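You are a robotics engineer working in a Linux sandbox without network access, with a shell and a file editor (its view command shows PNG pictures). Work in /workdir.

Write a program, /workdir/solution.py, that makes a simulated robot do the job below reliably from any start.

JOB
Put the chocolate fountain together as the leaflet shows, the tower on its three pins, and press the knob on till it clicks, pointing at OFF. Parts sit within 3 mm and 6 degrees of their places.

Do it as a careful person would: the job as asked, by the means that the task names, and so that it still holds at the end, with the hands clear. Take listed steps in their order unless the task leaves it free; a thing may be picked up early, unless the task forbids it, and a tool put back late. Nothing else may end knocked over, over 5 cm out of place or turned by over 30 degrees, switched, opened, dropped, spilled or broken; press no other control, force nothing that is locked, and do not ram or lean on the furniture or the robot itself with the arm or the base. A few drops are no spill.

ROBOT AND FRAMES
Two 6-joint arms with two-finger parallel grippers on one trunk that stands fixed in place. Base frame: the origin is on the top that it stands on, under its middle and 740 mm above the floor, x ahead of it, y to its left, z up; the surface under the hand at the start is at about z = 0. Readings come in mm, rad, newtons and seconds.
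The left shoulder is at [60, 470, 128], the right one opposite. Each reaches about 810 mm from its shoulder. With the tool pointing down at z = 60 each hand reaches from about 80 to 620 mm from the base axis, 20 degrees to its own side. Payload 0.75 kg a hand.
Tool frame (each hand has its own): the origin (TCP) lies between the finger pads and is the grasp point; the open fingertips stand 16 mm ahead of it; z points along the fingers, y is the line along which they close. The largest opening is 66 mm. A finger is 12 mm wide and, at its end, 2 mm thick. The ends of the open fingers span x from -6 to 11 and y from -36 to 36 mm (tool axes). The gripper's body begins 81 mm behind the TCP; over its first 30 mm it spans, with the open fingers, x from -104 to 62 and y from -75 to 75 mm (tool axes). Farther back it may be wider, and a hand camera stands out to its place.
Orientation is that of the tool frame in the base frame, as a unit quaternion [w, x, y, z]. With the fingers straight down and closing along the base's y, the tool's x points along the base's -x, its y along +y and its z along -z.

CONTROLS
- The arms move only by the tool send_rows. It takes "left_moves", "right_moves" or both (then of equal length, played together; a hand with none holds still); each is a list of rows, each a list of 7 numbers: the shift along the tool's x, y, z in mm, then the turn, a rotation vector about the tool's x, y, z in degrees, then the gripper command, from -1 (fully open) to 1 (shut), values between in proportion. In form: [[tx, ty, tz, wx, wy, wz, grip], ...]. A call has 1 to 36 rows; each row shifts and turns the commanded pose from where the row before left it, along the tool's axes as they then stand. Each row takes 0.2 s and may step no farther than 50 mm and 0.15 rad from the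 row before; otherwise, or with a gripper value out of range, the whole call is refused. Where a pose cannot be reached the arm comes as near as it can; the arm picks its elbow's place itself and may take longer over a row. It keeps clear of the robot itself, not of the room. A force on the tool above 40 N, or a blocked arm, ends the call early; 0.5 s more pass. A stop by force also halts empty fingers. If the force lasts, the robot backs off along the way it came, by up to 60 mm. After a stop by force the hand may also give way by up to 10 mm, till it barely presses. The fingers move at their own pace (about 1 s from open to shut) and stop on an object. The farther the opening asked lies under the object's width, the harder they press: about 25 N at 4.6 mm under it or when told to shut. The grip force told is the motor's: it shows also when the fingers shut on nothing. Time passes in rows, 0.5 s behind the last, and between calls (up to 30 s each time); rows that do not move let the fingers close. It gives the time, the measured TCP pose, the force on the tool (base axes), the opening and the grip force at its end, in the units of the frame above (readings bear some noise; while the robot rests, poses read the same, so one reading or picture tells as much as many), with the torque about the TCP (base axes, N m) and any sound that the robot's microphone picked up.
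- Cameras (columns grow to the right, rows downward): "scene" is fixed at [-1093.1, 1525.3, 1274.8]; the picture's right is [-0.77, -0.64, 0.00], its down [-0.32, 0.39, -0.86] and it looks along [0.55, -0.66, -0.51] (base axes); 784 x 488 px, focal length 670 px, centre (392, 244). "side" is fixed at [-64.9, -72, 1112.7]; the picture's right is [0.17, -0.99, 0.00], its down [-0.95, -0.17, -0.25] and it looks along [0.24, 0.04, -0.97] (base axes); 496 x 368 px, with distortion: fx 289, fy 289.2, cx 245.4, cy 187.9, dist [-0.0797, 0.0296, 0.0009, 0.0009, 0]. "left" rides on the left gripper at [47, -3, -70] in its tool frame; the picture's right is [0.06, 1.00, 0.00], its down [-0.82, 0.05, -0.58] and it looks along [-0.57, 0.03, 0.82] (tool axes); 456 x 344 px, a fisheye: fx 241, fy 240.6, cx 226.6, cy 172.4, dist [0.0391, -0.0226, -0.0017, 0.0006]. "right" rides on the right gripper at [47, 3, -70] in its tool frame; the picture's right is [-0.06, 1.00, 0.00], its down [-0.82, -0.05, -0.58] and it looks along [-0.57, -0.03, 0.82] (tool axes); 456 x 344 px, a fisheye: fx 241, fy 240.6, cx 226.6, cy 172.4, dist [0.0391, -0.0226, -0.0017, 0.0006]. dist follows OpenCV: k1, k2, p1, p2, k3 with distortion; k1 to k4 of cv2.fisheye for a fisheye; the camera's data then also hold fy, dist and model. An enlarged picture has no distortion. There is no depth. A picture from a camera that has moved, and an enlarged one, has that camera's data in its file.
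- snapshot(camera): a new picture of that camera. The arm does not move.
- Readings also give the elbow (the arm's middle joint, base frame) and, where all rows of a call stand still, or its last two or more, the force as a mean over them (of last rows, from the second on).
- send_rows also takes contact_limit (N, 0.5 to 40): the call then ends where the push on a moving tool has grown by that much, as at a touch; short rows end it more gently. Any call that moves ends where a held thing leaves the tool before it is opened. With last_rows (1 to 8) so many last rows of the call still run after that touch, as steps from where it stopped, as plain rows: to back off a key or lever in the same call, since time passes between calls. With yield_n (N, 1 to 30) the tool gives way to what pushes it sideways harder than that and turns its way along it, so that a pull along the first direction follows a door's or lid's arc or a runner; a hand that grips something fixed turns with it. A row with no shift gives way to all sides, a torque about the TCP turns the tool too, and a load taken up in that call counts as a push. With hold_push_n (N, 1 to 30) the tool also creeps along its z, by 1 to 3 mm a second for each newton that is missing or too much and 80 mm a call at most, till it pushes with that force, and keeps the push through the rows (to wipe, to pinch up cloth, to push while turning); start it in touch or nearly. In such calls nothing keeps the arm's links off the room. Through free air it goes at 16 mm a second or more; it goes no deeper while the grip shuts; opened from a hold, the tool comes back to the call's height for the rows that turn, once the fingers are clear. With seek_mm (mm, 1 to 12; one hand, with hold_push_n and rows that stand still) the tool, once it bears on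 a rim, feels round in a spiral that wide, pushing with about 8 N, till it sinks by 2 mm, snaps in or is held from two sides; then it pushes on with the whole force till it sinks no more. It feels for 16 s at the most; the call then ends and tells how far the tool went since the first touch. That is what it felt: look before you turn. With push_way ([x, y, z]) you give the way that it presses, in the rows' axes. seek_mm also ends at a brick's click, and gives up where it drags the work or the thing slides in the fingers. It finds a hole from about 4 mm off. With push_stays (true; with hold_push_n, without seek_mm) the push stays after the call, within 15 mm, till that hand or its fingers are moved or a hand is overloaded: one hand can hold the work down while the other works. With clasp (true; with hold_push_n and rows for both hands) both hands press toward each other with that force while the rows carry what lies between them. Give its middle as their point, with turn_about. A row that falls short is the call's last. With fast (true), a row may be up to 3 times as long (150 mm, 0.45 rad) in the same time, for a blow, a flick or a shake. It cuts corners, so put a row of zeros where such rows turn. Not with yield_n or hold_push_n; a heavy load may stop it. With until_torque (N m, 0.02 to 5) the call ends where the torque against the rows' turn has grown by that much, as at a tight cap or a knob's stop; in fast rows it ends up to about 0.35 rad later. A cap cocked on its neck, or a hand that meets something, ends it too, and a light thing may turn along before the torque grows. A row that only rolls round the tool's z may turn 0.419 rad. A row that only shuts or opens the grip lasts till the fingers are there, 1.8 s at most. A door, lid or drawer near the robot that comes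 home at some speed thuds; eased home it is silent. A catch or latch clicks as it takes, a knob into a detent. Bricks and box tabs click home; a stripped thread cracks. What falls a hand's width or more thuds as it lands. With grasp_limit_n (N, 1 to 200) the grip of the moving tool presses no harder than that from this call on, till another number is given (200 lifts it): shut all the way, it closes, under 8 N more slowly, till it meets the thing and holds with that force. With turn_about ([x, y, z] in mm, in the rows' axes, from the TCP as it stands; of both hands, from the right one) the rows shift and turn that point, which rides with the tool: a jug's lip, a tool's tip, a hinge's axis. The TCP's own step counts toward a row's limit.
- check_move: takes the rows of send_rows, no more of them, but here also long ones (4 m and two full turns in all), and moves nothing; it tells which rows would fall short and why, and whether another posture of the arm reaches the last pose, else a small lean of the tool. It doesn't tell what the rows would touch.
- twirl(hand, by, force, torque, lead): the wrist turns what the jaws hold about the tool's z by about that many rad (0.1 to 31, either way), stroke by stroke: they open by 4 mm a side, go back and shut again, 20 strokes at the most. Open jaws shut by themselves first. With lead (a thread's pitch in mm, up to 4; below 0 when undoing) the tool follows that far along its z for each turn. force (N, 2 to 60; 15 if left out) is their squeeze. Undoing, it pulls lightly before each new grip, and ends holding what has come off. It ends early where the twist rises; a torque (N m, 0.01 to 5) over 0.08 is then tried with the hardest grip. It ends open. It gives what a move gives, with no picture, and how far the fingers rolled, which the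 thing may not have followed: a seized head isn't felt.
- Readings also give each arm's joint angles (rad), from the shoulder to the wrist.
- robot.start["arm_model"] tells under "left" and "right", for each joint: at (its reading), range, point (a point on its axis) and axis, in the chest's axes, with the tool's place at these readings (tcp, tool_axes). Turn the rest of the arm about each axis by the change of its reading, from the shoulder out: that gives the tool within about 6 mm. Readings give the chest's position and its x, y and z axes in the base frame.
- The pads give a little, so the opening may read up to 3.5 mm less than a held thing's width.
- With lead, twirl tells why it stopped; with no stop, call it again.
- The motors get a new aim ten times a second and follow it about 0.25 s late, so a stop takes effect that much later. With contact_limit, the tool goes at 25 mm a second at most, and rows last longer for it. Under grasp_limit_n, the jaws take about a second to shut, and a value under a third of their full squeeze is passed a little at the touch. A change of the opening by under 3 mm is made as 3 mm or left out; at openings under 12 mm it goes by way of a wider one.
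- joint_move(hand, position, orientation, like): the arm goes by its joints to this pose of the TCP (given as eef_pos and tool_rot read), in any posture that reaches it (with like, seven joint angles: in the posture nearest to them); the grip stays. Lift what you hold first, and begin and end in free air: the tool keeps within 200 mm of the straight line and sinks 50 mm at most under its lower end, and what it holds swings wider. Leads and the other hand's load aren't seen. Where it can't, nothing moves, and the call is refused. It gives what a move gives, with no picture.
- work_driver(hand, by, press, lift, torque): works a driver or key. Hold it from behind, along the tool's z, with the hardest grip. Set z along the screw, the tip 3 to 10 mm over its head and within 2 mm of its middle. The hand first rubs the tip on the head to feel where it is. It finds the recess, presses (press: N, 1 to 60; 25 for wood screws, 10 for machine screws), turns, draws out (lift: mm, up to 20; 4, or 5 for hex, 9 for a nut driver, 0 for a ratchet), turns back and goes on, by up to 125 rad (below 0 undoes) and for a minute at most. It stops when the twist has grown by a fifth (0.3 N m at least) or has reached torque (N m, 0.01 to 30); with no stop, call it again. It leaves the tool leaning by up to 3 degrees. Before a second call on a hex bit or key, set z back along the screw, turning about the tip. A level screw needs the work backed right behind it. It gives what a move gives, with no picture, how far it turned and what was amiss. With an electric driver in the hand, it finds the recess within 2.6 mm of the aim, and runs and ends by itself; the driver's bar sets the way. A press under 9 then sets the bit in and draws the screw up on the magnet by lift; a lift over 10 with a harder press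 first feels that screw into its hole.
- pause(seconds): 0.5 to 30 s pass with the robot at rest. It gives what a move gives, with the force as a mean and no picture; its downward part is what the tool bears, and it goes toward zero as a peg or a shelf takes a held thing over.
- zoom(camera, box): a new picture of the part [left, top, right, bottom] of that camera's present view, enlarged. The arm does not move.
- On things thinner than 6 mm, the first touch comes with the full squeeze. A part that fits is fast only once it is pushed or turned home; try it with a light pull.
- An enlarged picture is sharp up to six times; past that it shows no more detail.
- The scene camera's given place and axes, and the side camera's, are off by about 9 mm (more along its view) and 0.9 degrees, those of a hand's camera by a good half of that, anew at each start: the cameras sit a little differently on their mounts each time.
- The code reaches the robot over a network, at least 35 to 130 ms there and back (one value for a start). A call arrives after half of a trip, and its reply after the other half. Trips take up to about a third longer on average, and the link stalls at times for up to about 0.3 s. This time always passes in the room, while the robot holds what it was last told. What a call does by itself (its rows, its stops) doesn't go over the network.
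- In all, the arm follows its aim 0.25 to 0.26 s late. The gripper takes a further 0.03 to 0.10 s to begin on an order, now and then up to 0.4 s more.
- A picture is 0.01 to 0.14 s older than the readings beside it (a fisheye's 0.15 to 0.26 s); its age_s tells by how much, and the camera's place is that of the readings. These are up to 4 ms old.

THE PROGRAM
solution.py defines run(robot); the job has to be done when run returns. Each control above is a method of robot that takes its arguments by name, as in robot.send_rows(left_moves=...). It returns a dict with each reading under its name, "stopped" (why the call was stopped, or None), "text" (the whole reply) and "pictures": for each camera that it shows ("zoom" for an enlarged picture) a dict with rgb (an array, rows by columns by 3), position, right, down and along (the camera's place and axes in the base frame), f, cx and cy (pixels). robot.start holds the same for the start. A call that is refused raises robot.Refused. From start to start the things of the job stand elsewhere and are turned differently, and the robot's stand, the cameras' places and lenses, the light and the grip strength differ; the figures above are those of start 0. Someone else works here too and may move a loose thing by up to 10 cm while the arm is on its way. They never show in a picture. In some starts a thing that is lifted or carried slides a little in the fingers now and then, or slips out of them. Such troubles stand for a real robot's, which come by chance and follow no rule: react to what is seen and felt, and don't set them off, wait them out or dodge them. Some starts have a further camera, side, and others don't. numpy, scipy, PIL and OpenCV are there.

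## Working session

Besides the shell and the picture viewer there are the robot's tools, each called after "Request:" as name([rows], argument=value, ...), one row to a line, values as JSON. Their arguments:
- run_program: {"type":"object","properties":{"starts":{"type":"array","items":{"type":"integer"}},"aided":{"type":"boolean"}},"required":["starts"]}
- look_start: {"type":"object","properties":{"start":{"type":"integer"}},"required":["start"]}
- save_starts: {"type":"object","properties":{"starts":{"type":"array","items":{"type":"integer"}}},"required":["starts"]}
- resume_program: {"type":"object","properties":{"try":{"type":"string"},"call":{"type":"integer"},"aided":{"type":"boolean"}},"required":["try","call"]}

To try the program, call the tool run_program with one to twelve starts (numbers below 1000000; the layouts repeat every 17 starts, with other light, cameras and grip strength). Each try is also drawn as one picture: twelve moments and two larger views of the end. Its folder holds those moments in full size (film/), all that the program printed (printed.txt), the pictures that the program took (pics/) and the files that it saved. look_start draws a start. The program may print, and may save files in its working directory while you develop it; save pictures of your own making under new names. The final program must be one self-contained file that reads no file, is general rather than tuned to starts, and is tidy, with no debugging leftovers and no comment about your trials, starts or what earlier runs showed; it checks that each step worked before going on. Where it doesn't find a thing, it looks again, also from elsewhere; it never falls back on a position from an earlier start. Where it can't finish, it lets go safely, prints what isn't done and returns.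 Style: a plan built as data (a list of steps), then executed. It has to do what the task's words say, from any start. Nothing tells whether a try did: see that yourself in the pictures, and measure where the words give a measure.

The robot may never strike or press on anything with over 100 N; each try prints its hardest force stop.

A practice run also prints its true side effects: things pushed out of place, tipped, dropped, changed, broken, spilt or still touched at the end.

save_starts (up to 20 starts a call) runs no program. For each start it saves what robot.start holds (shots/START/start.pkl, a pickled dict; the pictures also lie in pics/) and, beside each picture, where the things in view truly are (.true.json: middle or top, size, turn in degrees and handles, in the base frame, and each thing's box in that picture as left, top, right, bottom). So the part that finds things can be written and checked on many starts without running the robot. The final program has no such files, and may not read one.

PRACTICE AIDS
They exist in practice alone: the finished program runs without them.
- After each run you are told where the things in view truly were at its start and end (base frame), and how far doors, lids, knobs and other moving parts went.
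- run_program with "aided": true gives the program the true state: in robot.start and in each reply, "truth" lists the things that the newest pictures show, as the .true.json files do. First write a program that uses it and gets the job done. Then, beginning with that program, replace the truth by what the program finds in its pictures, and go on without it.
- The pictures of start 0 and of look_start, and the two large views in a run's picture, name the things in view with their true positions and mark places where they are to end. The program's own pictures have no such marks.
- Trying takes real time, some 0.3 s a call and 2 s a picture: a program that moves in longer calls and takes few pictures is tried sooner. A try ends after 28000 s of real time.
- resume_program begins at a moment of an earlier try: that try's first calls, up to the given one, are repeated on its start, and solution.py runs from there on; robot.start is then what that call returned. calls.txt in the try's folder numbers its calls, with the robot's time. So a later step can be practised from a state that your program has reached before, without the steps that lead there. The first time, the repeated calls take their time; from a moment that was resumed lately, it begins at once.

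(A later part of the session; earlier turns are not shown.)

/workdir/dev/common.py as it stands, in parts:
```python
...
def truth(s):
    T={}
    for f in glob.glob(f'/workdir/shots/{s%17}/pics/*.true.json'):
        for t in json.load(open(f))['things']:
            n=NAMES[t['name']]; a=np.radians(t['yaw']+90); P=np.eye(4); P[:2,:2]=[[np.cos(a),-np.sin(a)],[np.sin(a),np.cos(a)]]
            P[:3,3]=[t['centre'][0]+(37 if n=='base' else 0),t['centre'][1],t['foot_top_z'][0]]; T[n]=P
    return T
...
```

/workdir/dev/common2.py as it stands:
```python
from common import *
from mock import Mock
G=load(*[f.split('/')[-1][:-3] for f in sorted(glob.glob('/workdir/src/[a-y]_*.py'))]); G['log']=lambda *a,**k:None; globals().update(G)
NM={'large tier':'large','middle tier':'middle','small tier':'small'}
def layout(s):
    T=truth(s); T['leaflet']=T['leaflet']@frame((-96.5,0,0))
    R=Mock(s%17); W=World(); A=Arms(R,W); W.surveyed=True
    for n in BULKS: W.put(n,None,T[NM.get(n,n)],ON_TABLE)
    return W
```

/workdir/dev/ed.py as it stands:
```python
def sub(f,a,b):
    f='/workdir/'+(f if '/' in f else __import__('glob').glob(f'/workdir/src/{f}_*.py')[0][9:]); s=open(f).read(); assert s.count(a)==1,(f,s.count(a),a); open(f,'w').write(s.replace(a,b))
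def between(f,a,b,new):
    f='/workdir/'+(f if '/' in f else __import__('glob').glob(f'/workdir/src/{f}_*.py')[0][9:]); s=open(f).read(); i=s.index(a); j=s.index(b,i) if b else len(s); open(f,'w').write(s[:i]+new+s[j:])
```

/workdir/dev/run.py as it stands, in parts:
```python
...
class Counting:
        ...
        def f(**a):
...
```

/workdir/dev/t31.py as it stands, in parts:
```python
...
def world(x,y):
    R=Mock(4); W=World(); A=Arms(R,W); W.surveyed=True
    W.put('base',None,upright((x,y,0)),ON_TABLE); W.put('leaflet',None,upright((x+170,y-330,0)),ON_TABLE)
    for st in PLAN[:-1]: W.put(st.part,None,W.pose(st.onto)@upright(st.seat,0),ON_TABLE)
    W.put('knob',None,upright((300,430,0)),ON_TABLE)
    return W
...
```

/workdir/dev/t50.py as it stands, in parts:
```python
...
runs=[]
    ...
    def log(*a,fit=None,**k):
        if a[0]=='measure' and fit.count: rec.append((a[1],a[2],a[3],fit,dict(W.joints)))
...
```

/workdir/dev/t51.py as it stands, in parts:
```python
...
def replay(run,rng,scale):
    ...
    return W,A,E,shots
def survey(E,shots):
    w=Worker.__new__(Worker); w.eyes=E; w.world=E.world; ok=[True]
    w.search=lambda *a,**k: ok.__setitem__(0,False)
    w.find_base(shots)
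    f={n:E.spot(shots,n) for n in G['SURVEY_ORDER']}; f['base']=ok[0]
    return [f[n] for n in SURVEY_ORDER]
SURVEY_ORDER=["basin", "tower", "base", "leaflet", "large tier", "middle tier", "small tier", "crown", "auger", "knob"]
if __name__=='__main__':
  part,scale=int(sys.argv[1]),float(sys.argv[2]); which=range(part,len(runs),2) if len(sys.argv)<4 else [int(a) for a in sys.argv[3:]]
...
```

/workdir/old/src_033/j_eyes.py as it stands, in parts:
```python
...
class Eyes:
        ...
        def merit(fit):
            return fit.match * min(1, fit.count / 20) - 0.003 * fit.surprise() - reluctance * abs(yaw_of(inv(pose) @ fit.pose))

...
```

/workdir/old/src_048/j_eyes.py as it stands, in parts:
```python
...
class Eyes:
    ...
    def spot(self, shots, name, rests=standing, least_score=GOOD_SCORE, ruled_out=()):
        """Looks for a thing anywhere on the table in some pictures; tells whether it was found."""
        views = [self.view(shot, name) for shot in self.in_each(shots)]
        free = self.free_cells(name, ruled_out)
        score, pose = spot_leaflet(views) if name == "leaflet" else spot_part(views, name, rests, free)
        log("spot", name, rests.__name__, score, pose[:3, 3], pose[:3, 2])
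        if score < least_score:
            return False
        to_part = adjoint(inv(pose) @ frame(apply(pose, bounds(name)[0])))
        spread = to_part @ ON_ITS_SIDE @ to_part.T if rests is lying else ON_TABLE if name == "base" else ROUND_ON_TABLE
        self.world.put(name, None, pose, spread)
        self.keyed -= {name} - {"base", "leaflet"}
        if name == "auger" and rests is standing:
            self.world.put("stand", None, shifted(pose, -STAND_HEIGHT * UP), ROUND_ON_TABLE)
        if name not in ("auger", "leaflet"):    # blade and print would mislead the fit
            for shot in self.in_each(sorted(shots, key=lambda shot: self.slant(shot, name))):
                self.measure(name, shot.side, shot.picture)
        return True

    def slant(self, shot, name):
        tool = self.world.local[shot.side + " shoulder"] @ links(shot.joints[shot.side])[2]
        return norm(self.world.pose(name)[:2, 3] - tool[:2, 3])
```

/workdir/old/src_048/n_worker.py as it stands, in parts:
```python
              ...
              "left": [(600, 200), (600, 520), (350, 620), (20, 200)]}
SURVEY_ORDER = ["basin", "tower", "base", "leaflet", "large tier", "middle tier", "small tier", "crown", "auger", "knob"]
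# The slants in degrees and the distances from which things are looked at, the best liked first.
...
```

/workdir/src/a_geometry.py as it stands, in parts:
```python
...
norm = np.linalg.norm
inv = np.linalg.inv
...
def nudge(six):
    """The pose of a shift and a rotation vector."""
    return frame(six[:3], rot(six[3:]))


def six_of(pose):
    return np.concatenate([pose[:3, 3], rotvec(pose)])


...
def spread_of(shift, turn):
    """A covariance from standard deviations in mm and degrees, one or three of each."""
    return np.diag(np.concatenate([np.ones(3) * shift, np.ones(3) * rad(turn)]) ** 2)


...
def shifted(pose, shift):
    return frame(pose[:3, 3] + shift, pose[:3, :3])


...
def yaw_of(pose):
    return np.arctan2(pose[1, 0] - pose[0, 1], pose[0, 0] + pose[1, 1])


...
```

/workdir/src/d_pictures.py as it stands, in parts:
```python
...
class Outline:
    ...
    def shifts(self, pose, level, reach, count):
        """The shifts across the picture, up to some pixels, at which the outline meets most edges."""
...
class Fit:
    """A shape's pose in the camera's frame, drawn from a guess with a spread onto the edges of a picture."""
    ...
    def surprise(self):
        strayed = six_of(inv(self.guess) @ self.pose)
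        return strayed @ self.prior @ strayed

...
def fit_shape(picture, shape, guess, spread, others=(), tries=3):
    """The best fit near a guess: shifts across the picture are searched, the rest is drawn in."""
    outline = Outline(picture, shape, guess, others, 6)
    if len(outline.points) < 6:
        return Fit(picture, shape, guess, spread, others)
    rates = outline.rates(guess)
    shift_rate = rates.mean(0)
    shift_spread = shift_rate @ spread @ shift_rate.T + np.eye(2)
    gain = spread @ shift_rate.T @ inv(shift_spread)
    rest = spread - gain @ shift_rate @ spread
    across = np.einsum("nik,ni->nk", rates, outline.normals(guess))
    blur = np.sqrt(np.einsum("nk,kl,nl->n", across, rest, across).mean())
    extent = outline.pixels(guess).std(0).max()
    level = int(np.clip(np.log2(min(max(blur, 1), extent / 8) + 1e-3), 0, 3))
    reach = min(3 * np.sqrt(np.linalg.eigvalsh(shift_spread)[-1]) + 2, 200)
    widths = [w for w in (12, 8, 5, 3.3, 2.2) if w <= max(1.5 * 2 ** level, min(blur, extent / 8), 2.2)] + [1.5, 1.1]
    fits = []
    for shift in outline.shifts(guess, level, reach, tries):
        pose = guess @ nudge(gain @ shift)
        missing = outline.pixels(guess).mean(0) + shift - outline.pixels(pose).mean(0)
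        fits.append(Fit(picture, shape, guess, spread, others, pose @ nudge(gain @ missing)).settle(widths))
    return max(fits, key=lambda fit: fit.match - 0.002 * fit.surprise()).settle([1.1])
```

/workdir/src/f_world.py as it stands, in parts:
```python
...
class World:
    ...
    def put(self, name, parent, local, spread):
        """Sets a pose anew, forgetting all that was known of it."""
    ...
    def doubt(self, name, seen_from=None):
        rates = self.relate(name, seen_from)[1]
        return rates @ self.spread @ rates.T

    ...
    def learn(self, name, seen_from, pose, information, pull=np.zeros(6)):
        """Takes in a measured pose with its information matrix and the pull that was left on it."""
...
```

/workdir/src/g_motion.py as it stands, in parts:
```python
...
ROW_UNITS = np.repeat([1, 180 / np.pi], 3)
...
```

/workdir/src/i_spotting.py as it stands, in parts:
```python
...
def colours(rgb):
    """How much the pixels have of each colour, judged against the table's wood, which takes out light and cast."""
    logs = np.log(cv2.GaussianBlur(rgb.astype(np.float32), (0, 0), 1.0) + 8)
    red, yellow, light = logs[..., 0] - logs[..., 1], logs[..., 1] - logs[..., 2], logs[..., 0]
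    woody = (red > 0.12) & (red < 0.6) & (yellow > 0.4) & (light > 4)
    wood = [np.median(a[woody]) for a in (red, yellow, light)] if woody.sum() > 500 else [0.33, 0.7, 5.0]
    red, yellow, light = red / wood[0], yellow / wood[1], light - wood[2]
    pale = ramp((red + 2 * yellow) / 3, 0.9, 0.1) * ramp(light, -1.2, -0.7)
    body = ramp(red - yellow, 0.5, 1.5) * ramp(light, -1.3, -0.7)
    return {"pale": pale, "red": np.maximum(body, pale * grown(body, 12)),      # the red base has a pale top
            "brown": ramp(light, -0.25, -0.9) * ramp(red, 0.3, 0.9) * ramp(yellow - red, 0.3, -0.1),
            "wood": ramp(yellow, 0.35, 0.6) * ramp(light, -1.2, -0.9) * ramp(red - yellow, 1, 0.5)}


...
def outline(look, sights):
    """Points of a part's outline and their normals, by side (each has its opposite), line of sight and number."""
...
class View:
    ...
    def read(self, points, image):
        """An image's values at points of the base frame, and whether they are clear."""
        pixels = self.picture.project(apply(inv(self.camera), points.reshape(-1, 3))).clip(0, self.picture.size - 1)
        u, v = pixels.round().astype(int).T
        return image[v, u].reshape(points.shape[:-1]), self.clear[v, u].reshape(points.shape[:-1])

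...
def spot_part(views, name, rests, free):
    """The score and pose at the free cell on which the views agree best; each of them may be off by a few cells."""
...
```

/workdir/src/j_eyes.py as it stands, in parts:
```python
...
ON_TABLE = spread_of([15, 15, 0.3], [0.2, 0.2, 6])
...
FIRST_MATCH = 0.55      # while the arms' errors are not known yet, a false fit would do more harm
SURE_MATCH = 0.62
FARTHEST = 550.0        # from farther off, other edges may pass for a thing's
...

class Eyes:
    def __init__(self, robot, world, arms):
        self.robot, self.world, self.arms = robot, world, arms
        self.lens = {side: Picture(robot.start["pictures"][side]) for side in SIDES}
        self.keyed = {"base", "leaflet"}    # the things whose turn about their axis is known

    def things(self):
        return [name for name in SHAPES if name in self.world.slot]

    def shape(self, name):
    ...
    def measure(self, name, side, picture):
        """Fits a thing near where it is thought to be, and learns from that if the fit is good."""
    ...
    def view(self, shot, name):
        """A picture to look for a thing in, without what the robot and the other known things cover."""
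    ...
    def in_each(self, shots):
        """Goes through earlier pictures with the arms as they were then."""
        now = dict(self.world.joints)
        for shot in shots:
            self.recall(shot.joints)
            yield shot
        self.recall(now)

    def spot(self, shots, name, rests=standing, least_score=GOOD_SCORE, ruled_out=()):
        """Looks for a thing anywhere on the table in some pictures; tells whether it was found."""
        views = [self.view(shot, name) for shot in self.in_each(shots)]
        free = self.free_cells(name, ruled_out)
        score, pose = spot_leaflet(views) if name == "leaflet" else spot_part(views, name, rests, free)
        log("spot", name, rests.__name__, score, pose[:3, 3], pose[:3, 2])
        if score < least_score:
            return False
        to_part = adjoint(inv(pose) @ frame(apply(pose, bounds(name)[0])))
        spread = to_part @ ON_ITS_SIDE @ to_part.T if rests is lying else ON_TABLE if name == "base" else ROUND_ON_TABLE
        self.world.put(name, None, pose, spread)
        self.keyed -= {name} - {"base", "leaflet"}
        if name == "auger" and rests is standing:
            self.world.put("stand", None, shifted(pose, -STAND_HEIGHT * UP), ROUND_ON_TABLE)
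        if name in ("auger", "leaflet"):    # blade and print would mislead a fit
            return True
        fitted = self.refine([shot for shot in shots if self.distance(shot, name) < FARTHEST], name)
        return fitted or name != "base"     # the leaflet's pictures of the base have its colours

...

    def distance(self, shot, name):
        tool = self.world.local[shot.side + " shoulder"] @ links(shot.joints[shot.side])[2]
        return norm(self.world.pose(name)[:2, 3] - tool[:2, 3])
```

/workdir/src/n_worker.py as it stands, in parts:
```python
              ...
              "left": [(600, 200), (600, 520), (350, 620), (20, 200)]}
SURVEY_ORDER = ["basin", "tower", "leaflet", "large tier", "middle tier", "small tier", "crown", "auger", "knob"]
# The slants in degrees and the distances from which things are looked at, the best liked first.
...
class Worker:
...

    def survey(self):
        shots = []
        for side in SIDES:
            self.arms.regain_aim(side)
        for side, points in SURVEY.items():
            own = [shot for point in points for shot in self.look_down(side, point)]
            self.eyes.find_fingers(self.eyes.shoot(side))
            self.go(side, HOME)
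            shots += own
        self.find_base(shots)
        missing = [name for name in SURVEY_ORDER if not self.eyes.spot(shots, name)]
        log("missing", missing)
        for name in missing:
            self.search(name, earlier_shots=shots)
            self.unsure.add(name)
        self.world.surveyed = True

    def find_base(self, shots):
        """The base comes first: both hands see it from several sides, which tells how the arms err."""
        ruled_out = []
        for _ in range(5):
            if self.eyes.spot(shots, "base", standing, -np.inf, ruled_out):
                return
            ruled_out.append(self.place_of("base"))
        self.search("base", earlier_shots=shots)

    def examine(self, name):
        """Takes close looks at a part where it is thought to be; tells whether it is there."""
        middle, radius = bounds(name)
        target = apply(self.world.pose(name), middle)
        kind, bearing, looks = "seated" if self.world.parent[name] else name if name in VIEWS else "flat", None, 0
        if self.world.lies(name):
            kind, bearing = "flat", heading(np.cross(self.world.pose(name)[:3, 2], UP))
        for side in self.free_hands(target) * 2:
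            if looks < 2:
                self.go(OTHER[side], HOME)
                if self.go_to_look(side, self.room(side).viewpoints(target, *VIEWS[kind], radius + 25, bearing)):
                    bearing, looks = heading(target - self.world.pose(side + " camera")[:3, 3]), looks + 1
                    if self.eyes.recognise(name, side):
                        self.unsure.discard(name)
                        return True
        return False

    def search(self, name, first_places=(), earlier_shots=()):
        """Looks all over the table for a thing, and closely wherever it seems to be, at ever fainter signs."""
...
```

```bash
cd /workdir/dev && cp -r ../src ../old/src_050 && python - <<'E'
from ed import *
s=open('/workdir/src/j_eyes.py').read()
i=s.index('        if name in ("auger", "leaflet"):'); j=s.index('    def distance(self, shot, name)')
s=s[:i]+'''        if name not in ("auger", "leaflet"):    # blade and print would mislead the fit
            near = [shot for shot in shots if self.distance(shot, name) < FARTHEST]
            for shot in self.in_each(sorted(near, key=lambda shot: self.distance(shot, name))):
                self.measure(name, shot.side, shot.picture)
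        return True

    def calibrate(self, shots):
        """Learns how the arms err from the base. Their pictures do not agree yet, so it is sought in each by itself."""
        found = []
        for shot in self.in_each(shots):
            pose = spot_part([self.view(shot, "base")], "base", standing, 1)[1]
            self.world.put("base", None, pose, ON_TABLE)
            fit = self.fit("base", shot.side, shot.picture)
            log("alone", shot.side, pose[:3, 3], np.degrees(yaw_of(pose)), fit.match, fit.count, fit.surprise())
            if fit.merit() > SURE_MATCH and fit.count > 80:
                found.append((shot, fit, pose))
        if found:
            self.world.put("base", None, max(found, key=lambda each: each[1].count * each[1].match)[2], 9 * ON_TABLE)
        for shot, (_, fit, pose) in zip(self.in_each([each[0] for each in found]), found):
            if norm(pose[:3, 3] - self.world.pose("base")[:3, 3]) < 120:
                self.world.learn("base", shot.side + " camera", fit.pose, fit.information / 2, fit.pull / 2)

'''+s[j:]
open('/workdir/src/j_eyes.py','w').write(s)
between('n','    def find_base(self, shots):','    def examine(self, name):','')
sub('n','        self.find_base(shots)\n','        self.eyes.calibrate(shots)\n')
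sub('n','SURVEY_ORDER = ["basin", "tower", "leaflet",','SURVEY_ORDER = ["basin", "tower", "base", "leaflet",')
s=open('t51.py').read()
i=s.index('def survey'); j=s.index("if __name__")
s=s[:i]+'''def survey(E,shots):
    E.calibrate(shots)
    return [E.spot(shots,n) for n in SURVEY_ORDER]
'''+s[j:]
open('t51.py','w').write(s)
E
cat ed.py; sed -n '/def survey/,/def examine/p' ../src/n_worker.py; export OMP_NUM_THREADS=1 OPENBLAS_NUM_THREADS=1; (python t51.py 0 0.8 3 15 22 31 47 48 49 > /tmp/a.txt &) ; time python t51.py 0 0.8 54 55 67 76 77 94 100; cat /tmp/a.txt;  for k in 54 55 100; do python t51.py 0 0.8 $k | grep alone; done
```

```text
def sub(f,a,b):
    f='/workdir/'+(f if '/' in f else __import__('glob').glob(f'/workdir/src/{f}_*.py')[0][9:]); s=open(f).read(); assert s.count(a)==1,(f,s.count(a),a); open(f,'w').write(s.replace(a,b))
def between(f,a,b,new):
    f='/workdir/'+(f if '/' in f else __import__('glob').glob(f'/workdir/src/{f}_*.py')[0][9:]); s=open(f).read(); i=s.index(a); j=s.index(b,i) if b else len(s); open(f,'w').write(s[:i]+new+s[j:])
    def survey(self):
        shots = []
        for side in SIDES:
            self.arms.regain_aim(side)
        for side, points in SURVEY.items():
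            own = [shot for point in points for shot in self.look_down(side, point)]
            self.eyes.find_fingers(self.eyes.shoot(side))
            self.go(side, HOME)
            shots += own
        self.eyes.calibrate(shots)
        missing = [name for name in SURVEY_ORDER if not self.eyes.spot(shots, name)]
        log("missing", missing)
        for name in missing:
            self.search(name, earlier_shots=shots)
            self.unsure.add(name)
        self.world.surveyed = True

    def examine(self, name):
54 033_start411 [2 2 1 6 1 2 1 2 3 2] 
55 033_start412 [ 2  9  5 12  4  7  3  7  3  7] 
67 036_start419 [ 4  5  6 19  5  7  2  8  5  4] 
76 039_start15 [ 6  8  6 19  4  4  3  2 10  4] 
77 040_start15 [ 8  9  8 19  5  5  4  4 11  5] 
94 048_start626 [ 4  3  4 16  2  3  2  2  4  3] 
100 048_start632 [0 0 0 6 1 1 4 2 3 0] 
3 024_start205 [ 11  -1  -1 605  -1  28  14  22  18  16] BAD
15 028_start235 [ 3  3  2 10  3  2  4  2  3  3] 
22 029_start303 [3 2 1 4 3 1 4 2 7 3] 
31 030_start309 [ 7 11  7 11  5  7  4  4 10  5] 
47 032_start404 [ 5  6  6 28  3  8  5  6  4  5] 
48 032_start405 [2 1 1 4 3 2 4 2 5 2] 
alone right [247.8   29.28   0.  ] 6.00 0.41 196 2.16
alone right [629.12 -36.44   0.  ] -126.00 0.29 187 14.13
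alone right [205.55 -12.73   0.  ] 3.00 0.41 196 3.16
alone right [240.43  28.19   0.  ] -75.00 0.52 177 2.66
alone left [ 686.54 -415.53    0.  ] -57.00 0.41 187 5.40
alone left [259.57 140.19   0.  ] -84.00 0.61 140 6.41
alone left [270.55 208.01   0.  ] 105.00 0.37 93 1.22
alone left [248.24 121.21   0.  ] -6.00 0.71 143 3.35
alone right [392.96 148.94   0.  ] 6.00 0.74 200 1.81
alone right [399.22 158.06   0.  ] 9.00 0.66 156 0.27
alone right [405.56 154.81   0.  ] 9.00 0.73 198 1.14
alone right [382.82 140.68   0.  ] -12.00 0.60 100 1.40
alone left [466.7  165.66   0.  ] 3.00 0.71 205 6.55
alone left [447.97 183.91   0.  ] -3.00 0.76 171 5.75
alone left [477.76 180.65   0.  ] 0.00 0.69 204 6.67
alone left [479.14 153.03   0.  ] 0.00 0.75 203 6.83
alone right [236.92  48.92   0.  ] 3.00 0.67 196 9.72
alone right [618.17 -25.97   0.  ] -129.00 0.32 172 8.38
alone right [214.99  35.45   0.  ] 0.00 0.66 197 10.10
alone right [235.54  43.66   0.  ] 12.00 0.62 154 9.89
alone left [257.28 108.7    0.  ] 0.00 0.81 197 1.74
alone left [254.93 118.13   0.  ] 69.00 0.59 146 1.92
alone left [262.11 184.56   0.  ] 111.00 0.79 24 6.62
alone left [237.57 109.2    0.  ] 0.00 0.76 147 2.71
real	1m1.581s
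user	0m59.696s
sys	0m0.884s
```

```bash
cd /workdir/dev && python - <<'E'
from ed import *
between('j','    def calibrate(self, shots):','    def distance(self, shot, name)','''    def calibrate(self, shots):
        """Learns how the arms err from the base. Their pictures do not agree yet, so it is sought in each by itself."""
        found = []
        for shot in self.in_each(shots):
            pose = spot_part([self.view(shot, "base")], "base", standing, 1)[1]
            eye, fits = self.world.pose(shot.side + " camera")[:3, 3], []
            for nearer in (-0.08, 0, 0.08):
                self.world.put("base", None, shifted(pose, nearer * (eye - pose[:3, 3])), ON_TABLE)
                fits.append(self.fit("base", shot.side, shot.picture))
            fit = max(fits, key=Fit.merit)
            log("alone", shot.side, pose[:3, 3], np.degrees(yaw_of(pose)), [round(f.match, 2) for f in fits], fit.count, fit.surprise())
            if fit.match > SURE_MATCH and fit.count > 80:
                found.append((shot, fit, pose))
        found.sort(key=lambda each: each[1].count * (SURE_MATCH - each[1].match))
        for k, shot in enumerate(self.in_each([each[0] for each in found])):
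            camera, fit = shot.side + " camera", found[k][1]
            if k == 0:
                self.world.put("base", None, found[k][2], spread_of([50, 50, 0.3], [0.2, 0.2, 15]))
            strayed = six_of(self.world.pose(camera, "base") @ fit.pose)
            log("stray", strayed * ROW_UNITS, strayed @ inv(self.world.doubt("base", camera) + spread_of(3, 1)) @ strayed)
            if strayed @ inv(self.world.doubt("base", camera) + spread_of(3, 1)) @ strayed < 50:
                self.world.learn("base", camera, fit.pose, fit.information / 2, fit.pull / 2)

''')
E
export OMP_NUM_THREADS=1 OPENBLAS_NUM_THREADS=1; for k in 3 54 55 100; do python t51.py 0 0.8 $k | grep -E "alone|stray|^[0-9]+ 0"; done
```

```text
alone right [172.31 223.64   0.  ] 144.00 [np.float64(0.39), np.float64(0.46), np.float64(0.43)] 201 5.76
alone right [722.68 207.18   0.  ] -78.00 [np.float64(0.48), np.float64(0.47), np.float64(0.43)] 193 9.20
alone right [516.35 203.61   0.  ] 72.00 [np.float64(0.37), np.float64(0.48), np.float64(0.32)] 75 1.83
alone right [256.18 201.69   0.  ] -117.00 [np.float64(0.57), np.float64(0.59), np.float64(0.57)] 123 2.77
alone left [ 444.87 -129.23    0.  ] -117.00 [np.float64(0.32), np.float64(0.34), np.float64(0.34)] 200 3.25
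alone left [307.2  126.16   0.  ] 6.00 [np.float64(0.75), np.float64(0.78), np.float64(0.72)] 141 3.78
alone left [306.7  113.68   0.  ] -12.00 [np.float64(0.69), np.float64(0.7), np.float64(0.66)] 142 3.37
alone left [300.93 125.24   0.  ] 3.00 [np.float64(0.52), np.float64(0.77), np.float64(0.72)] 158 3.06
stray [-7.19 -0.26 10.47 -3.01  1.25 -4.29] 2.79
stray [ 1.71  5.11  4.29 -0.65  0.19 -1.53] 2.16
stray [ 1.03 -3.16  0.73  0.17 -0.16 -5.74] 19.43
3 024_start205 [  9  -1  -1 605  -1  28  15  22  15  15] BAD
alone right [247.8   29.28   0.  ] 6.00 [np.float64(0.72), np.float64(0.41), np.float64(0.41)] 197 3.00
alone right [629.12 -36.44   0.  ] -126.00 [np.float64(0.29), np.float64(0.29), np.float64(0.31)] 172 2.65
alone right [205.55 -12.73   0.  ] 3.00 [np.float64(0.7), np.float64(0.41), np.float64(0.33)] 198 7.07
alone right [240.43  28.19   0.  ] -75.00 [np.float64(0.59), np.float64(0.52), np.float64(0.43)] 187 3.51
alone left [ 686.54 -415.53    0.  ] -57.00 [np.float64(0.38), np.float64(0.41), np.float64(0.4)] 199 0.54
alone left [259.57 140.19   0.  ] -84.00 [np.float64(0.61), np.float64(0.61), np.float64(0.51)] 149 1.03
alone left [270.55 208.01   0.  ] 105.00 [np.float64(0.38), np.float64(0.37), np.float64(0.35)] 101 0.38
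alone left [248.24 121.21   0.  ] -6.00 [np.float64(0.7), np.float64(0.71), np.float64(0.53)] 144 2.37
stray [  3.56  32.97 -40.09  -2.24   0.2   -0.36] 19.98
stray [-28.07   7.92  -3.56   2.04  -0.52  -2.06] 16.05
stray [  8.82   7.43 -15.92  -1.01  -1.58  -5.98] 17.60
54 033_start411 [2 2 1 6 2 3 2 2 3 2] 
alone right [392.96 148.94   0.  ] 6.00 [np.float64(0.6), np.float64(0.74), np.float64(0.43)] 200 1.81
alone right [399.22 158.06   0.  ] 9.00 [np.float64(0.61), np.float64(0.66), np.float64(0.66)] 156 0.27
alone right [405.56 154.81   0.  ] 9.00 [np.float64(0.74), np.float64(0.73), np.float64(0.67)] 198 1.14
alone right [382.82 140.68   0.  ] -12.00 [np.float64(0.62), np.float64(0.6), np.float64(0.59)] 100 1.40
alone left [466.7  165.66   0.  ] 3.00 [np.float64(0.75), np.float64(0.71), np.float64(0.65)] 205 6.55
alone left [447.97 183.91   0.  ] -3.00 [np.float64(0.76), np.float64(0.76), np.float64(0.51)] 171 5.75
alone left [477.76 180.65   0.  ] 0.00 [np.float64(0.7), np.float64(0.69), np.float64(0.64)] 204 6.67
alone left [479.14 153.03   0.  ] 0.00 [np.float64(0.42), np.float64(0.75), np.float64(0.69)] 203 6.83
stray [-17.84  12.76  22.73  -0.03  -3.64   1.48] 4.68
stray [-31.92   2.77  -9.05   0.17   1.33   0.06] 1.71
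stray [ 1.32  5.57 -7.62  0.51 -0.61 -0.34] 2.11
stray [ 9.86 -4.22 -3.33 -0.45 -0.73  0.4 ] 3.12
stray [ 0.57 -1.21  6.27 -1.13  0.19 -0.17] 3.57
stray [ 1.44  6.14 -1.87  0.15  1.05  0.03] 3.00
stray [-4.19 -0.39  1.78 -0.48 -0.11  9.74] 62.37
55 033_start412 [ 2  9  5 12  4  7  3  7  3  7] 
alone right [236.92  48.92   0.  ] 3.00 [np.float64(0.66), np.float64(0.67), np.float64(0.37)] 198 1.48
alone right [618.17 -25.97   0.  ] -129.00 [np.float64(0.32), np.float64(0.32), np.float64(0.39)] 131 5.65
alone right [214.99  35.45   0.  ] 0.00 [np.float64(0.68), np.float64(0.66), np.float64(0.33)] 196 2.40
alone right [235.54  43.66   0.  ] 12.00 [np.float64(0.6), np.float64(0.62), np.float64(0.42)] 162 1.66
alone left [257.28 108.7    0.  ] 0.00 [np.float64(0.78), np.float64(0.81), np.float64(0.77)] 197 1.74
alone left [254.93 118.13   0.  ] 69.00 [np.float64(0.6), np.float64(0.59), np.float64(0.45)] 145 1.42
alone left [262.11 184.56   0.  ] 111.00 [np.float64(0.64), np.float64(0.79), np.float64(0.71)] 24 6.62
alone left [237.57 109.2    0.  ] 0.00 [np.float64(0.75), np.float64(0.76), np.float64(0.69)] 147 2.71
stray [ 2.5  -8.24 -6.41 -0.16 -1.21 -4.41] 1.70
stray [-4.39 -5.94 -6.25  0.25  0.39 -0.46] 2.45
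stray [-40.31  -7.57 -33.04  -0.08   2.79   4.92] 16.37
stray [  0.01   9.54 -16.31   1.74   0.94   4.14] 15.28
100 048_start632 [1 2 1 6 1 1 3 2 3 1] 
```

View /workdir/v/st3.jpg

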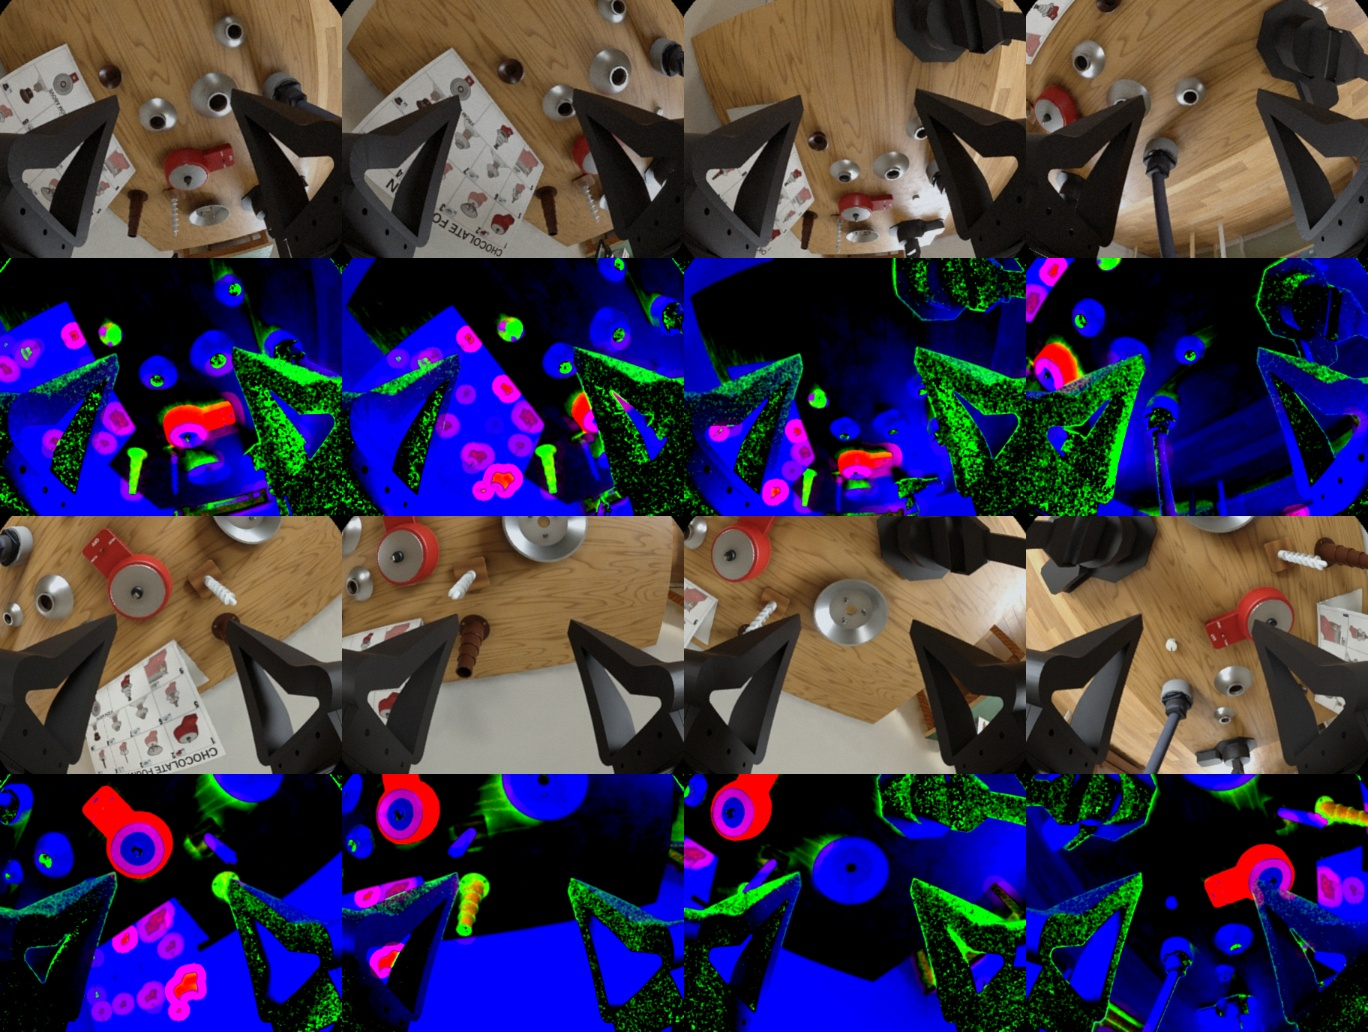

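```bash
cd /workdir/dev && python - <<'E'
from ed import *
between('j','        if name not in ("auger", "leaflet"):    # blade','    def distance(self, shot, name)','''        if name not in ("auger", "leaflet"):    # blade and print would mislead the fit
            self.refine(shots, name)
        return True

    def spot_base(self, shots):
        """Finds the base and, by it, how the arms err. Till then the pictures do not agree, so it starts from the best one."""
        options = []
        for shot in self.in_each(shots):
            pose = spot_part([self.view(shot, "base")], "base", standing, 1)[1]
            self.world.put("base", None, pose, ON_TABLE)
            options.append((evidence(self.fit("base", shot.side, shot.picture)), pose))
            log("alone", shot.side, pose[:3, 3], np.degrees(yaw_of(pose)), options[-1][0])
        self.world.put("base", None, max(options, key=lambda option: option[0])[1], 4 * ON_TABLE)
        return self.refine(shots, "base")

    def refine(self, shots, name):
        """Measures a thing in earlier pictures, always in the most convincing one next; tells whether any was good."""
        left, good = [shot for shot in shots if self.distance(shot, name) < FARTHEST], False
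        while left:
            best = left.pop(np.argmax([evidence(self.fit(name, shot.side, shot.picture)) for shot in self.in_each(left)]))
            for shot in self.in_each([best]):
                good |= self.measure(name, shot.side, shot.picture)
        return good

''')
sub('j','''class Eyes:
''','''def evidence(fit):
    return fit.count * (fit.merit() - FIRST_MATCH)


class Eyes:
''')
sub('n','''        self.eyes.calibrate(shots)
''','''        if not self.eyes.spot_base(shots):
            self.search("base", earlier_shots=shots)
''')
sub('n','SURVEY_ORDER = ["basin", "tower", "base", "leaflet",','SURVEY_ORDER = ["basin", "tower", "leaflet",')
sub('d','''    fits = []
    for shift in outline.shifts(guess, level, reach, tries):
        pose = guess @ nudge(gain @ shift)
''','''    sight = np.pad(inv(guess)[:3, 3], (0, 3)) / norm(guess[:3, 3]) ** 2
    scale_spread = np.sqrt(sight @ rest @ sight)
    fits = []
    for shift, nearer in product(outline.shifts(guess, level, reach, tries), (0, -1.3, 1.3) if scale_spread > 0.03 else (0,)):
        pose = guess @ nudge(gain @ shift + nearer * rest @ sight / scale_spread)
''')
s=open('t51.py').read()
i=s.index('def survey'); j=s.index("if __name__")
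s=s[:i]+'''def survey(E,shots):
    f={'base':E.spot_base(shots)}
    f.update({n:E.spot(shots,n) for n in G['SURVEY_ORDER']})
    return [f[n] for n in SURVEY_ORDER]
SURVEY_ORDER=["basin", "tower", "base", "leaflet", "large tier", "middle tier", "small tier", "crown", "auger", "knob"]
'''+s[j:]
open('t51.py','w').write(s)
E
sed -n '/^def fit_shape/,$p' ../src/d_pictures.py; export OMP_NUM_THREADS=1 OPENBLAS_NUM_THREADS=1; (python t51.py 0 0.8 3 15 22 31 47 48 49 > /tmp/a.txt &) ; time python t51.py 0 0.8 54 55 67 76 77 94 100; sleep 5; cat /tmp/a.txt
```

```text
def fit_shape(picture, shape, guess, spread, others=(), tries=3):
    """The best fit near a guess: shifts across the picture are searched, the rest is drawn in."""
    outline = Outline(picture, shape, guess, others, 6)
    if len(outline.points) < 6:
        return Fit(picture, shape, guess, spread, others)
    rates = outline.rates(guess)
    shift_rate = rates.mean(0)
    shift_spread = shift_rate @ spread @ shift_rate.T + np.eye(2)
    gain = spread @ shift_rate.T @ inv(shift_spread)
    rest = spread - gain @ shift_rate @ spread
    across = np.einsum("nik,ni->nk", rates, outline.normals(guess))
    blur = np.sqrt(np.einsum("nk,kl,nl->n", across, rest, across).mean())
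    extent = outline.pixels(guess).std(0).max()
    level = int(np.clip(np.log2(min(max(blur, 1), extent / 8) + 1e-3), 0, 3))
    reach = min(3 * np.sqrt(np.linalg.eigvalsh(shift_spread)[-1]) + 2, 200)
    widths = [w for w in (12, 8, 5, 3.3, 2.2) if w <= max(1.5 * 2 ** level, min(blur, extent / 8), 2.2)] + [1.5, 1.1]
    sight = np.pad(inv(guess)[:3, 3], (0, 3)) / norm(guess[:3, 3]) ** 2
    scale_spread = np.sqrt(sight @ rest @ sight)
    fits = []
    for shift, nearer in product(outline.shifts(guess, level, reach, tries), (0, -1.3, 1.3) if scale_spread > 0.03 else (0,)):
        pose = guess @ nudge(gain @ shift + nearer * rest @ sight / scale_spread)
        missing = outline.pixels(guess).mean(0) + shift - outline.pixels(pose).mean(0)
        fits.append(Fit(picture, shape, guess, spread, others, pose @ nudge(gain @ missing)).settle(widths))
    return max(fits, key=lambda fit: fit.match - 0.002 * fit.surprise()).settle([1.1])
54 033_start411 [2 4 2 5 2 3 2 2 5 3] 
55 033_start412 [ 2  9  5 13  4  7  4  8  3  7] 
67 036_start419 [ 3  4  5 14  5  7  2  8  4  4] 
76 039_start15 [ 7  8  8 19  5  5  1  3 10  5] 
77 040_start15 [ 8  8  8 19  5  5  3  4 10  5] 
94 048_start626 [ 3  3  3 10  2  2  2  2  4  3] 
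100 048_start632 [1 3 1 6 0 1 3 1 4 1] 
3 024_start205 [6 5 5 3 2 3 3 2 9 6] 
15 028_start235 [4 3 2 4 3 1 5 2 4 4] 
22 029_start303 [3 3 2 4 4 2 5 2 8 4] 
31 030_start309 [3 5 3 6 1 2 2 2 6 3] 
47 032_start404 [ 5  6  6 14  4  8  8  8  6  4] 
48 032_start405 [3 2 2 4 3 1 4 1 6 3] 
49 032_start406 [ 5  5  5 17  2  2  3  2  7  3] 
real	1m33.120s
user	1m31.721s
sys	0m0.788s
```

```bash
cd /workdir/dev && export OMP_NUM_THREADS=1 OPENBLAS_NUM_THREADS=1 SEED=1000; python t51.py 0 0.8 > /tmp/t51a_0.txt 2>&1 & cd /workdir/dev && export OMP_NUM_THREADS=1 OPENBLAS_NUM_THREADS=1 SEED=1000; python t51.py 1 0.8 > /tmp/t51a_1.txt 2>&1; wait; cat /tmp/t51a_?.txt | wc -l; cat /tmp/t51a_?.txt | sort -n | grep -E "BAD|miss|Error"
```

```text
Still running in the background as job /tmp/bash_jobs.1000/9a2dc5c2e218 (pid 12795).
```

```bash
cat /tmp/bash_jobs.1000/9a2dc5c2e218/stdout
```

```text
102
35 030_start314 [  1   3   3 480   5   5   8   6   4   4] BAD
40 031_start314 [ 2  4  2  6  5  4  8 -1  4  3] miss
42 031_start320 [ 6  5  4 10  3  3  3 -1  7  4] miss
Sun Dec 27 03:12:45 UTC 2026
```

```bash
cd /workdir/dev && export OMP_NUM_THREADS=1 OPENBLAS_NUM_THREADS=1 SEED=1000; python t51.py 0 0.8 35 | grep spot; python t51.py 0 0.8 42 | grep spot; python - <<'E'
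from t51 import *
for k in (35,):
    W,A,E,shots=replay(runs[k],np.random.default_rng(k+1000),0.8); survey(E,shots)
    ims=[]
    for sh in shots:
        c=colours(sh.picture.rgb); ims.append(np.vstack([sh.picture.rgb,(np.dstack([c['wood'],c['brown'],c['pale']])*255).astype(np.uint8)]))
    cv2.imwrite(f'/workdir/v/st{k}.jpg',cv2.resize(np.vstack([np.hstack(ims[:4]),np.hstack(ims[4:])]),None,fx=0.75,fy=0.75)[:,:,::-1])
    print(truth(int(runs[k].split('start')[1]))['leaflet'][:3,3],truth(int(runs[k].split('start')[1]))['crown'][:3,3])
E
```

```text
spot basin standing 0.72456115 [301.11 273.19   0.  ] [0. 0. 1.]
spot tower standing 0.6619714 [583.49 177.37   0.  ] [0. 0. 1.]
spot leaflet standing 0.66107494 [746. 162.   0.] [0. 0. 1.]
spot large tier standing 0.57698905 [ 240.74 -161.24    0.  ] [0. 0. 1.]
spot middle tier standing 0.84121305 [ 390.19 -214.86    0.  ] [0. 0. 1.]
spot small tier standing 0.62359303 [ 128.33 -335.29    0.  ] [0. 0. 1.]
spot crown standing 0.45225808 [ 444.05 -336.66    0.  ] [0. 0. 1.]
spot auger standing 0.9024596 [450.6  176.63  12.  ] [0. 0. 1.]
spot knob standing 0.5772079 [106.46 147.82   0.  ] [0. 0. 1.]
spot basin standing 0.58845955 [359.62 522.54   0.  ] [0. 0. 1.]
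spot tower standing 0.616959 [379.76 315.14   0.  ] [0. 0. 1.]
spot leaflet standing 0.98442537 [ 578. -150.    0.] [0. 0. 1.]
spot large tier standing 0.6183067 [130.74  77.97   0.  ] [0. 0. 1.]
spot middle tier standing 0.8154043 [472.18 -81.51   0.  ] [0. 0. 1.]
spot small tier standing 0.8067932 [ 188.36 -170.51    0.  ] [0. 0. 1.]
spot crown standing 0.3324538 [ 473.72 -211.84    0.  ] [0. 0. 1.]
spot auger standing 0.87409467 [542.43 208.41  12.  ] [0. 0. 1.]
spot knob standing 0.8088354 [228.69 184.59   0.  ] [0. 0. 1.]
[ 622. -271.    0.] [ 451. -333.    0.]
```

View /workdir/v/st35.jpg

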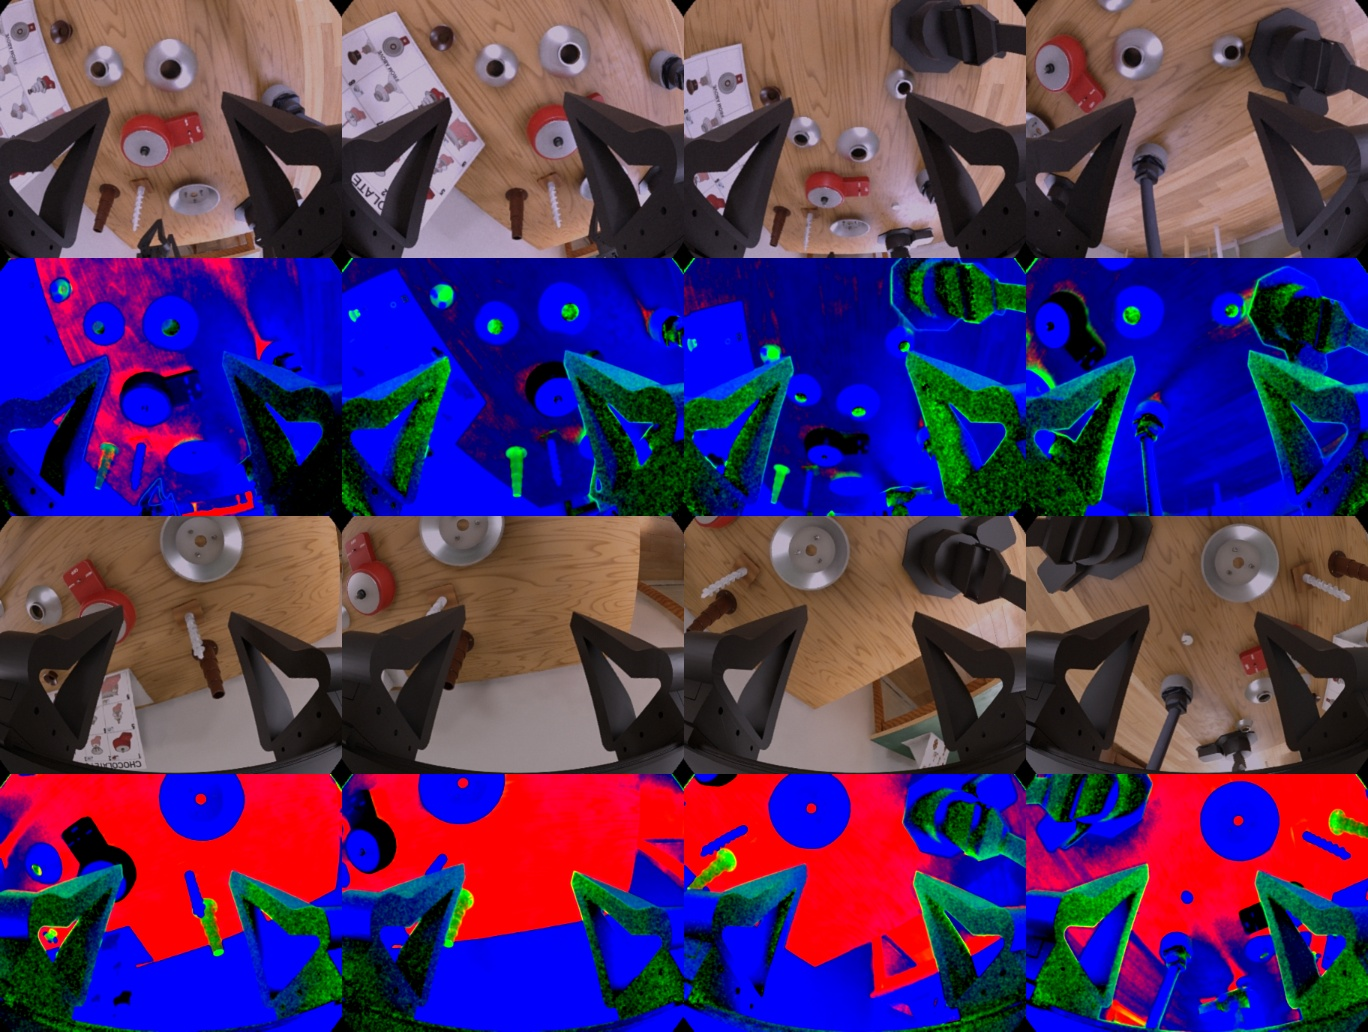

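```bash
cd /workdir/dev && python - <<'E'
from ed import *
sub('i','''    woody = (red > 0.12) & (red < 0.6) & (yellow > 0.4) & (light > 4)
''','''    least_yellow = np.clip(0.6 * np.percentile(yellow * (light > 4), 90), 0.15, 0.4)
    woody = (red > 0.12) & (red < 0.6) & (yellow > least_yellow) & (light > 4)
''')
E
export OMP_NUM_THREADS=1 OPENBLAS_NUM_THREADS=1 SEED=1000; (python t51.py 0 0.8 35 | grep -E "spot|^35" > /tmp/a.txt &) ; python t51.py 0 0.8 40 | grep -E "spot|^40"; cat /tmp/a.txt; python - <<'E'
from t51 import *
rows=[]
for r in runs:
    d=f'/workdir/runs/{r}/pics/'
    for f in sorted(f for f in os.listdir(d) if f.endswith('.png') and not f.startswith('000'))[:10:5]:
        rgb=cv2.imread(d+f)[:,:,::-1]; logs = np.log(cv2.GaussianBlur(rgb.astype(np.float32), (0, 0), 1.0) + 8)
        red, yellow, light = logs[..., 0] - logs[..., 1], logs[..., 1] - logs[..., 2], logs[..., 0]
        p=np.percentile(yellow * (light > 4), 90); w=(red>0.0)&(red<0.7)&(yellow>0.6*p)&(light>3.7)
        rows.append((p,np.median(red[w]),np.median(yellow[w]),np.median(light[w])))
print(np.percentile(rows,[0,1,5,50,95,99,100],axis=0))
E
```

```text
spot basin standing 0.80361646 [301.7  272.68   0.  ] [0. 0. 1.]
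spot tower standing 0.75615996 [584.61 176.57   0.  ] [0. 0. 1.]
spot leaflet standing 0.913316 [ 524. -270.    0.] [0. 0. 1.]
spot large tier standing 0.8574602 [ 241.99 -160.42    0.  ] [0. 0. 1.]
spot middle tier standing 0.8885678 [ 390.76 -214.87    0.  ] [0. 0. 1.]
spot small tier standing 0.75145847 [ 131.06 -335.43    0.  ] [0. 0. 1.]
spot crown standing 0.65939754 [ 444.52 -336.87    0.  ] [0. 0. 1.]
spot auger standing 0.9246456 [452.09 175.61  12.  ] [0. 0. 1.]
spot knob standing 0.5901024 [107.21 147.4    0.  ] [0. 0. 1.]
40 031_start314 [2 4 2 6 5 5 9 6 4 4] 
[[0.34 0.12 0.31 4.83]
 [0.39 0.16 0.35 4.85]
 [0.43 0.22 0.39 4.92]
 [0.52 0.27 0.47 5.12]
 [0.62 0.33 0.57 5.36]
 [0.65 0.35 0.6  5.38]
 [0.66 0.35 0.61 5.41]]
```

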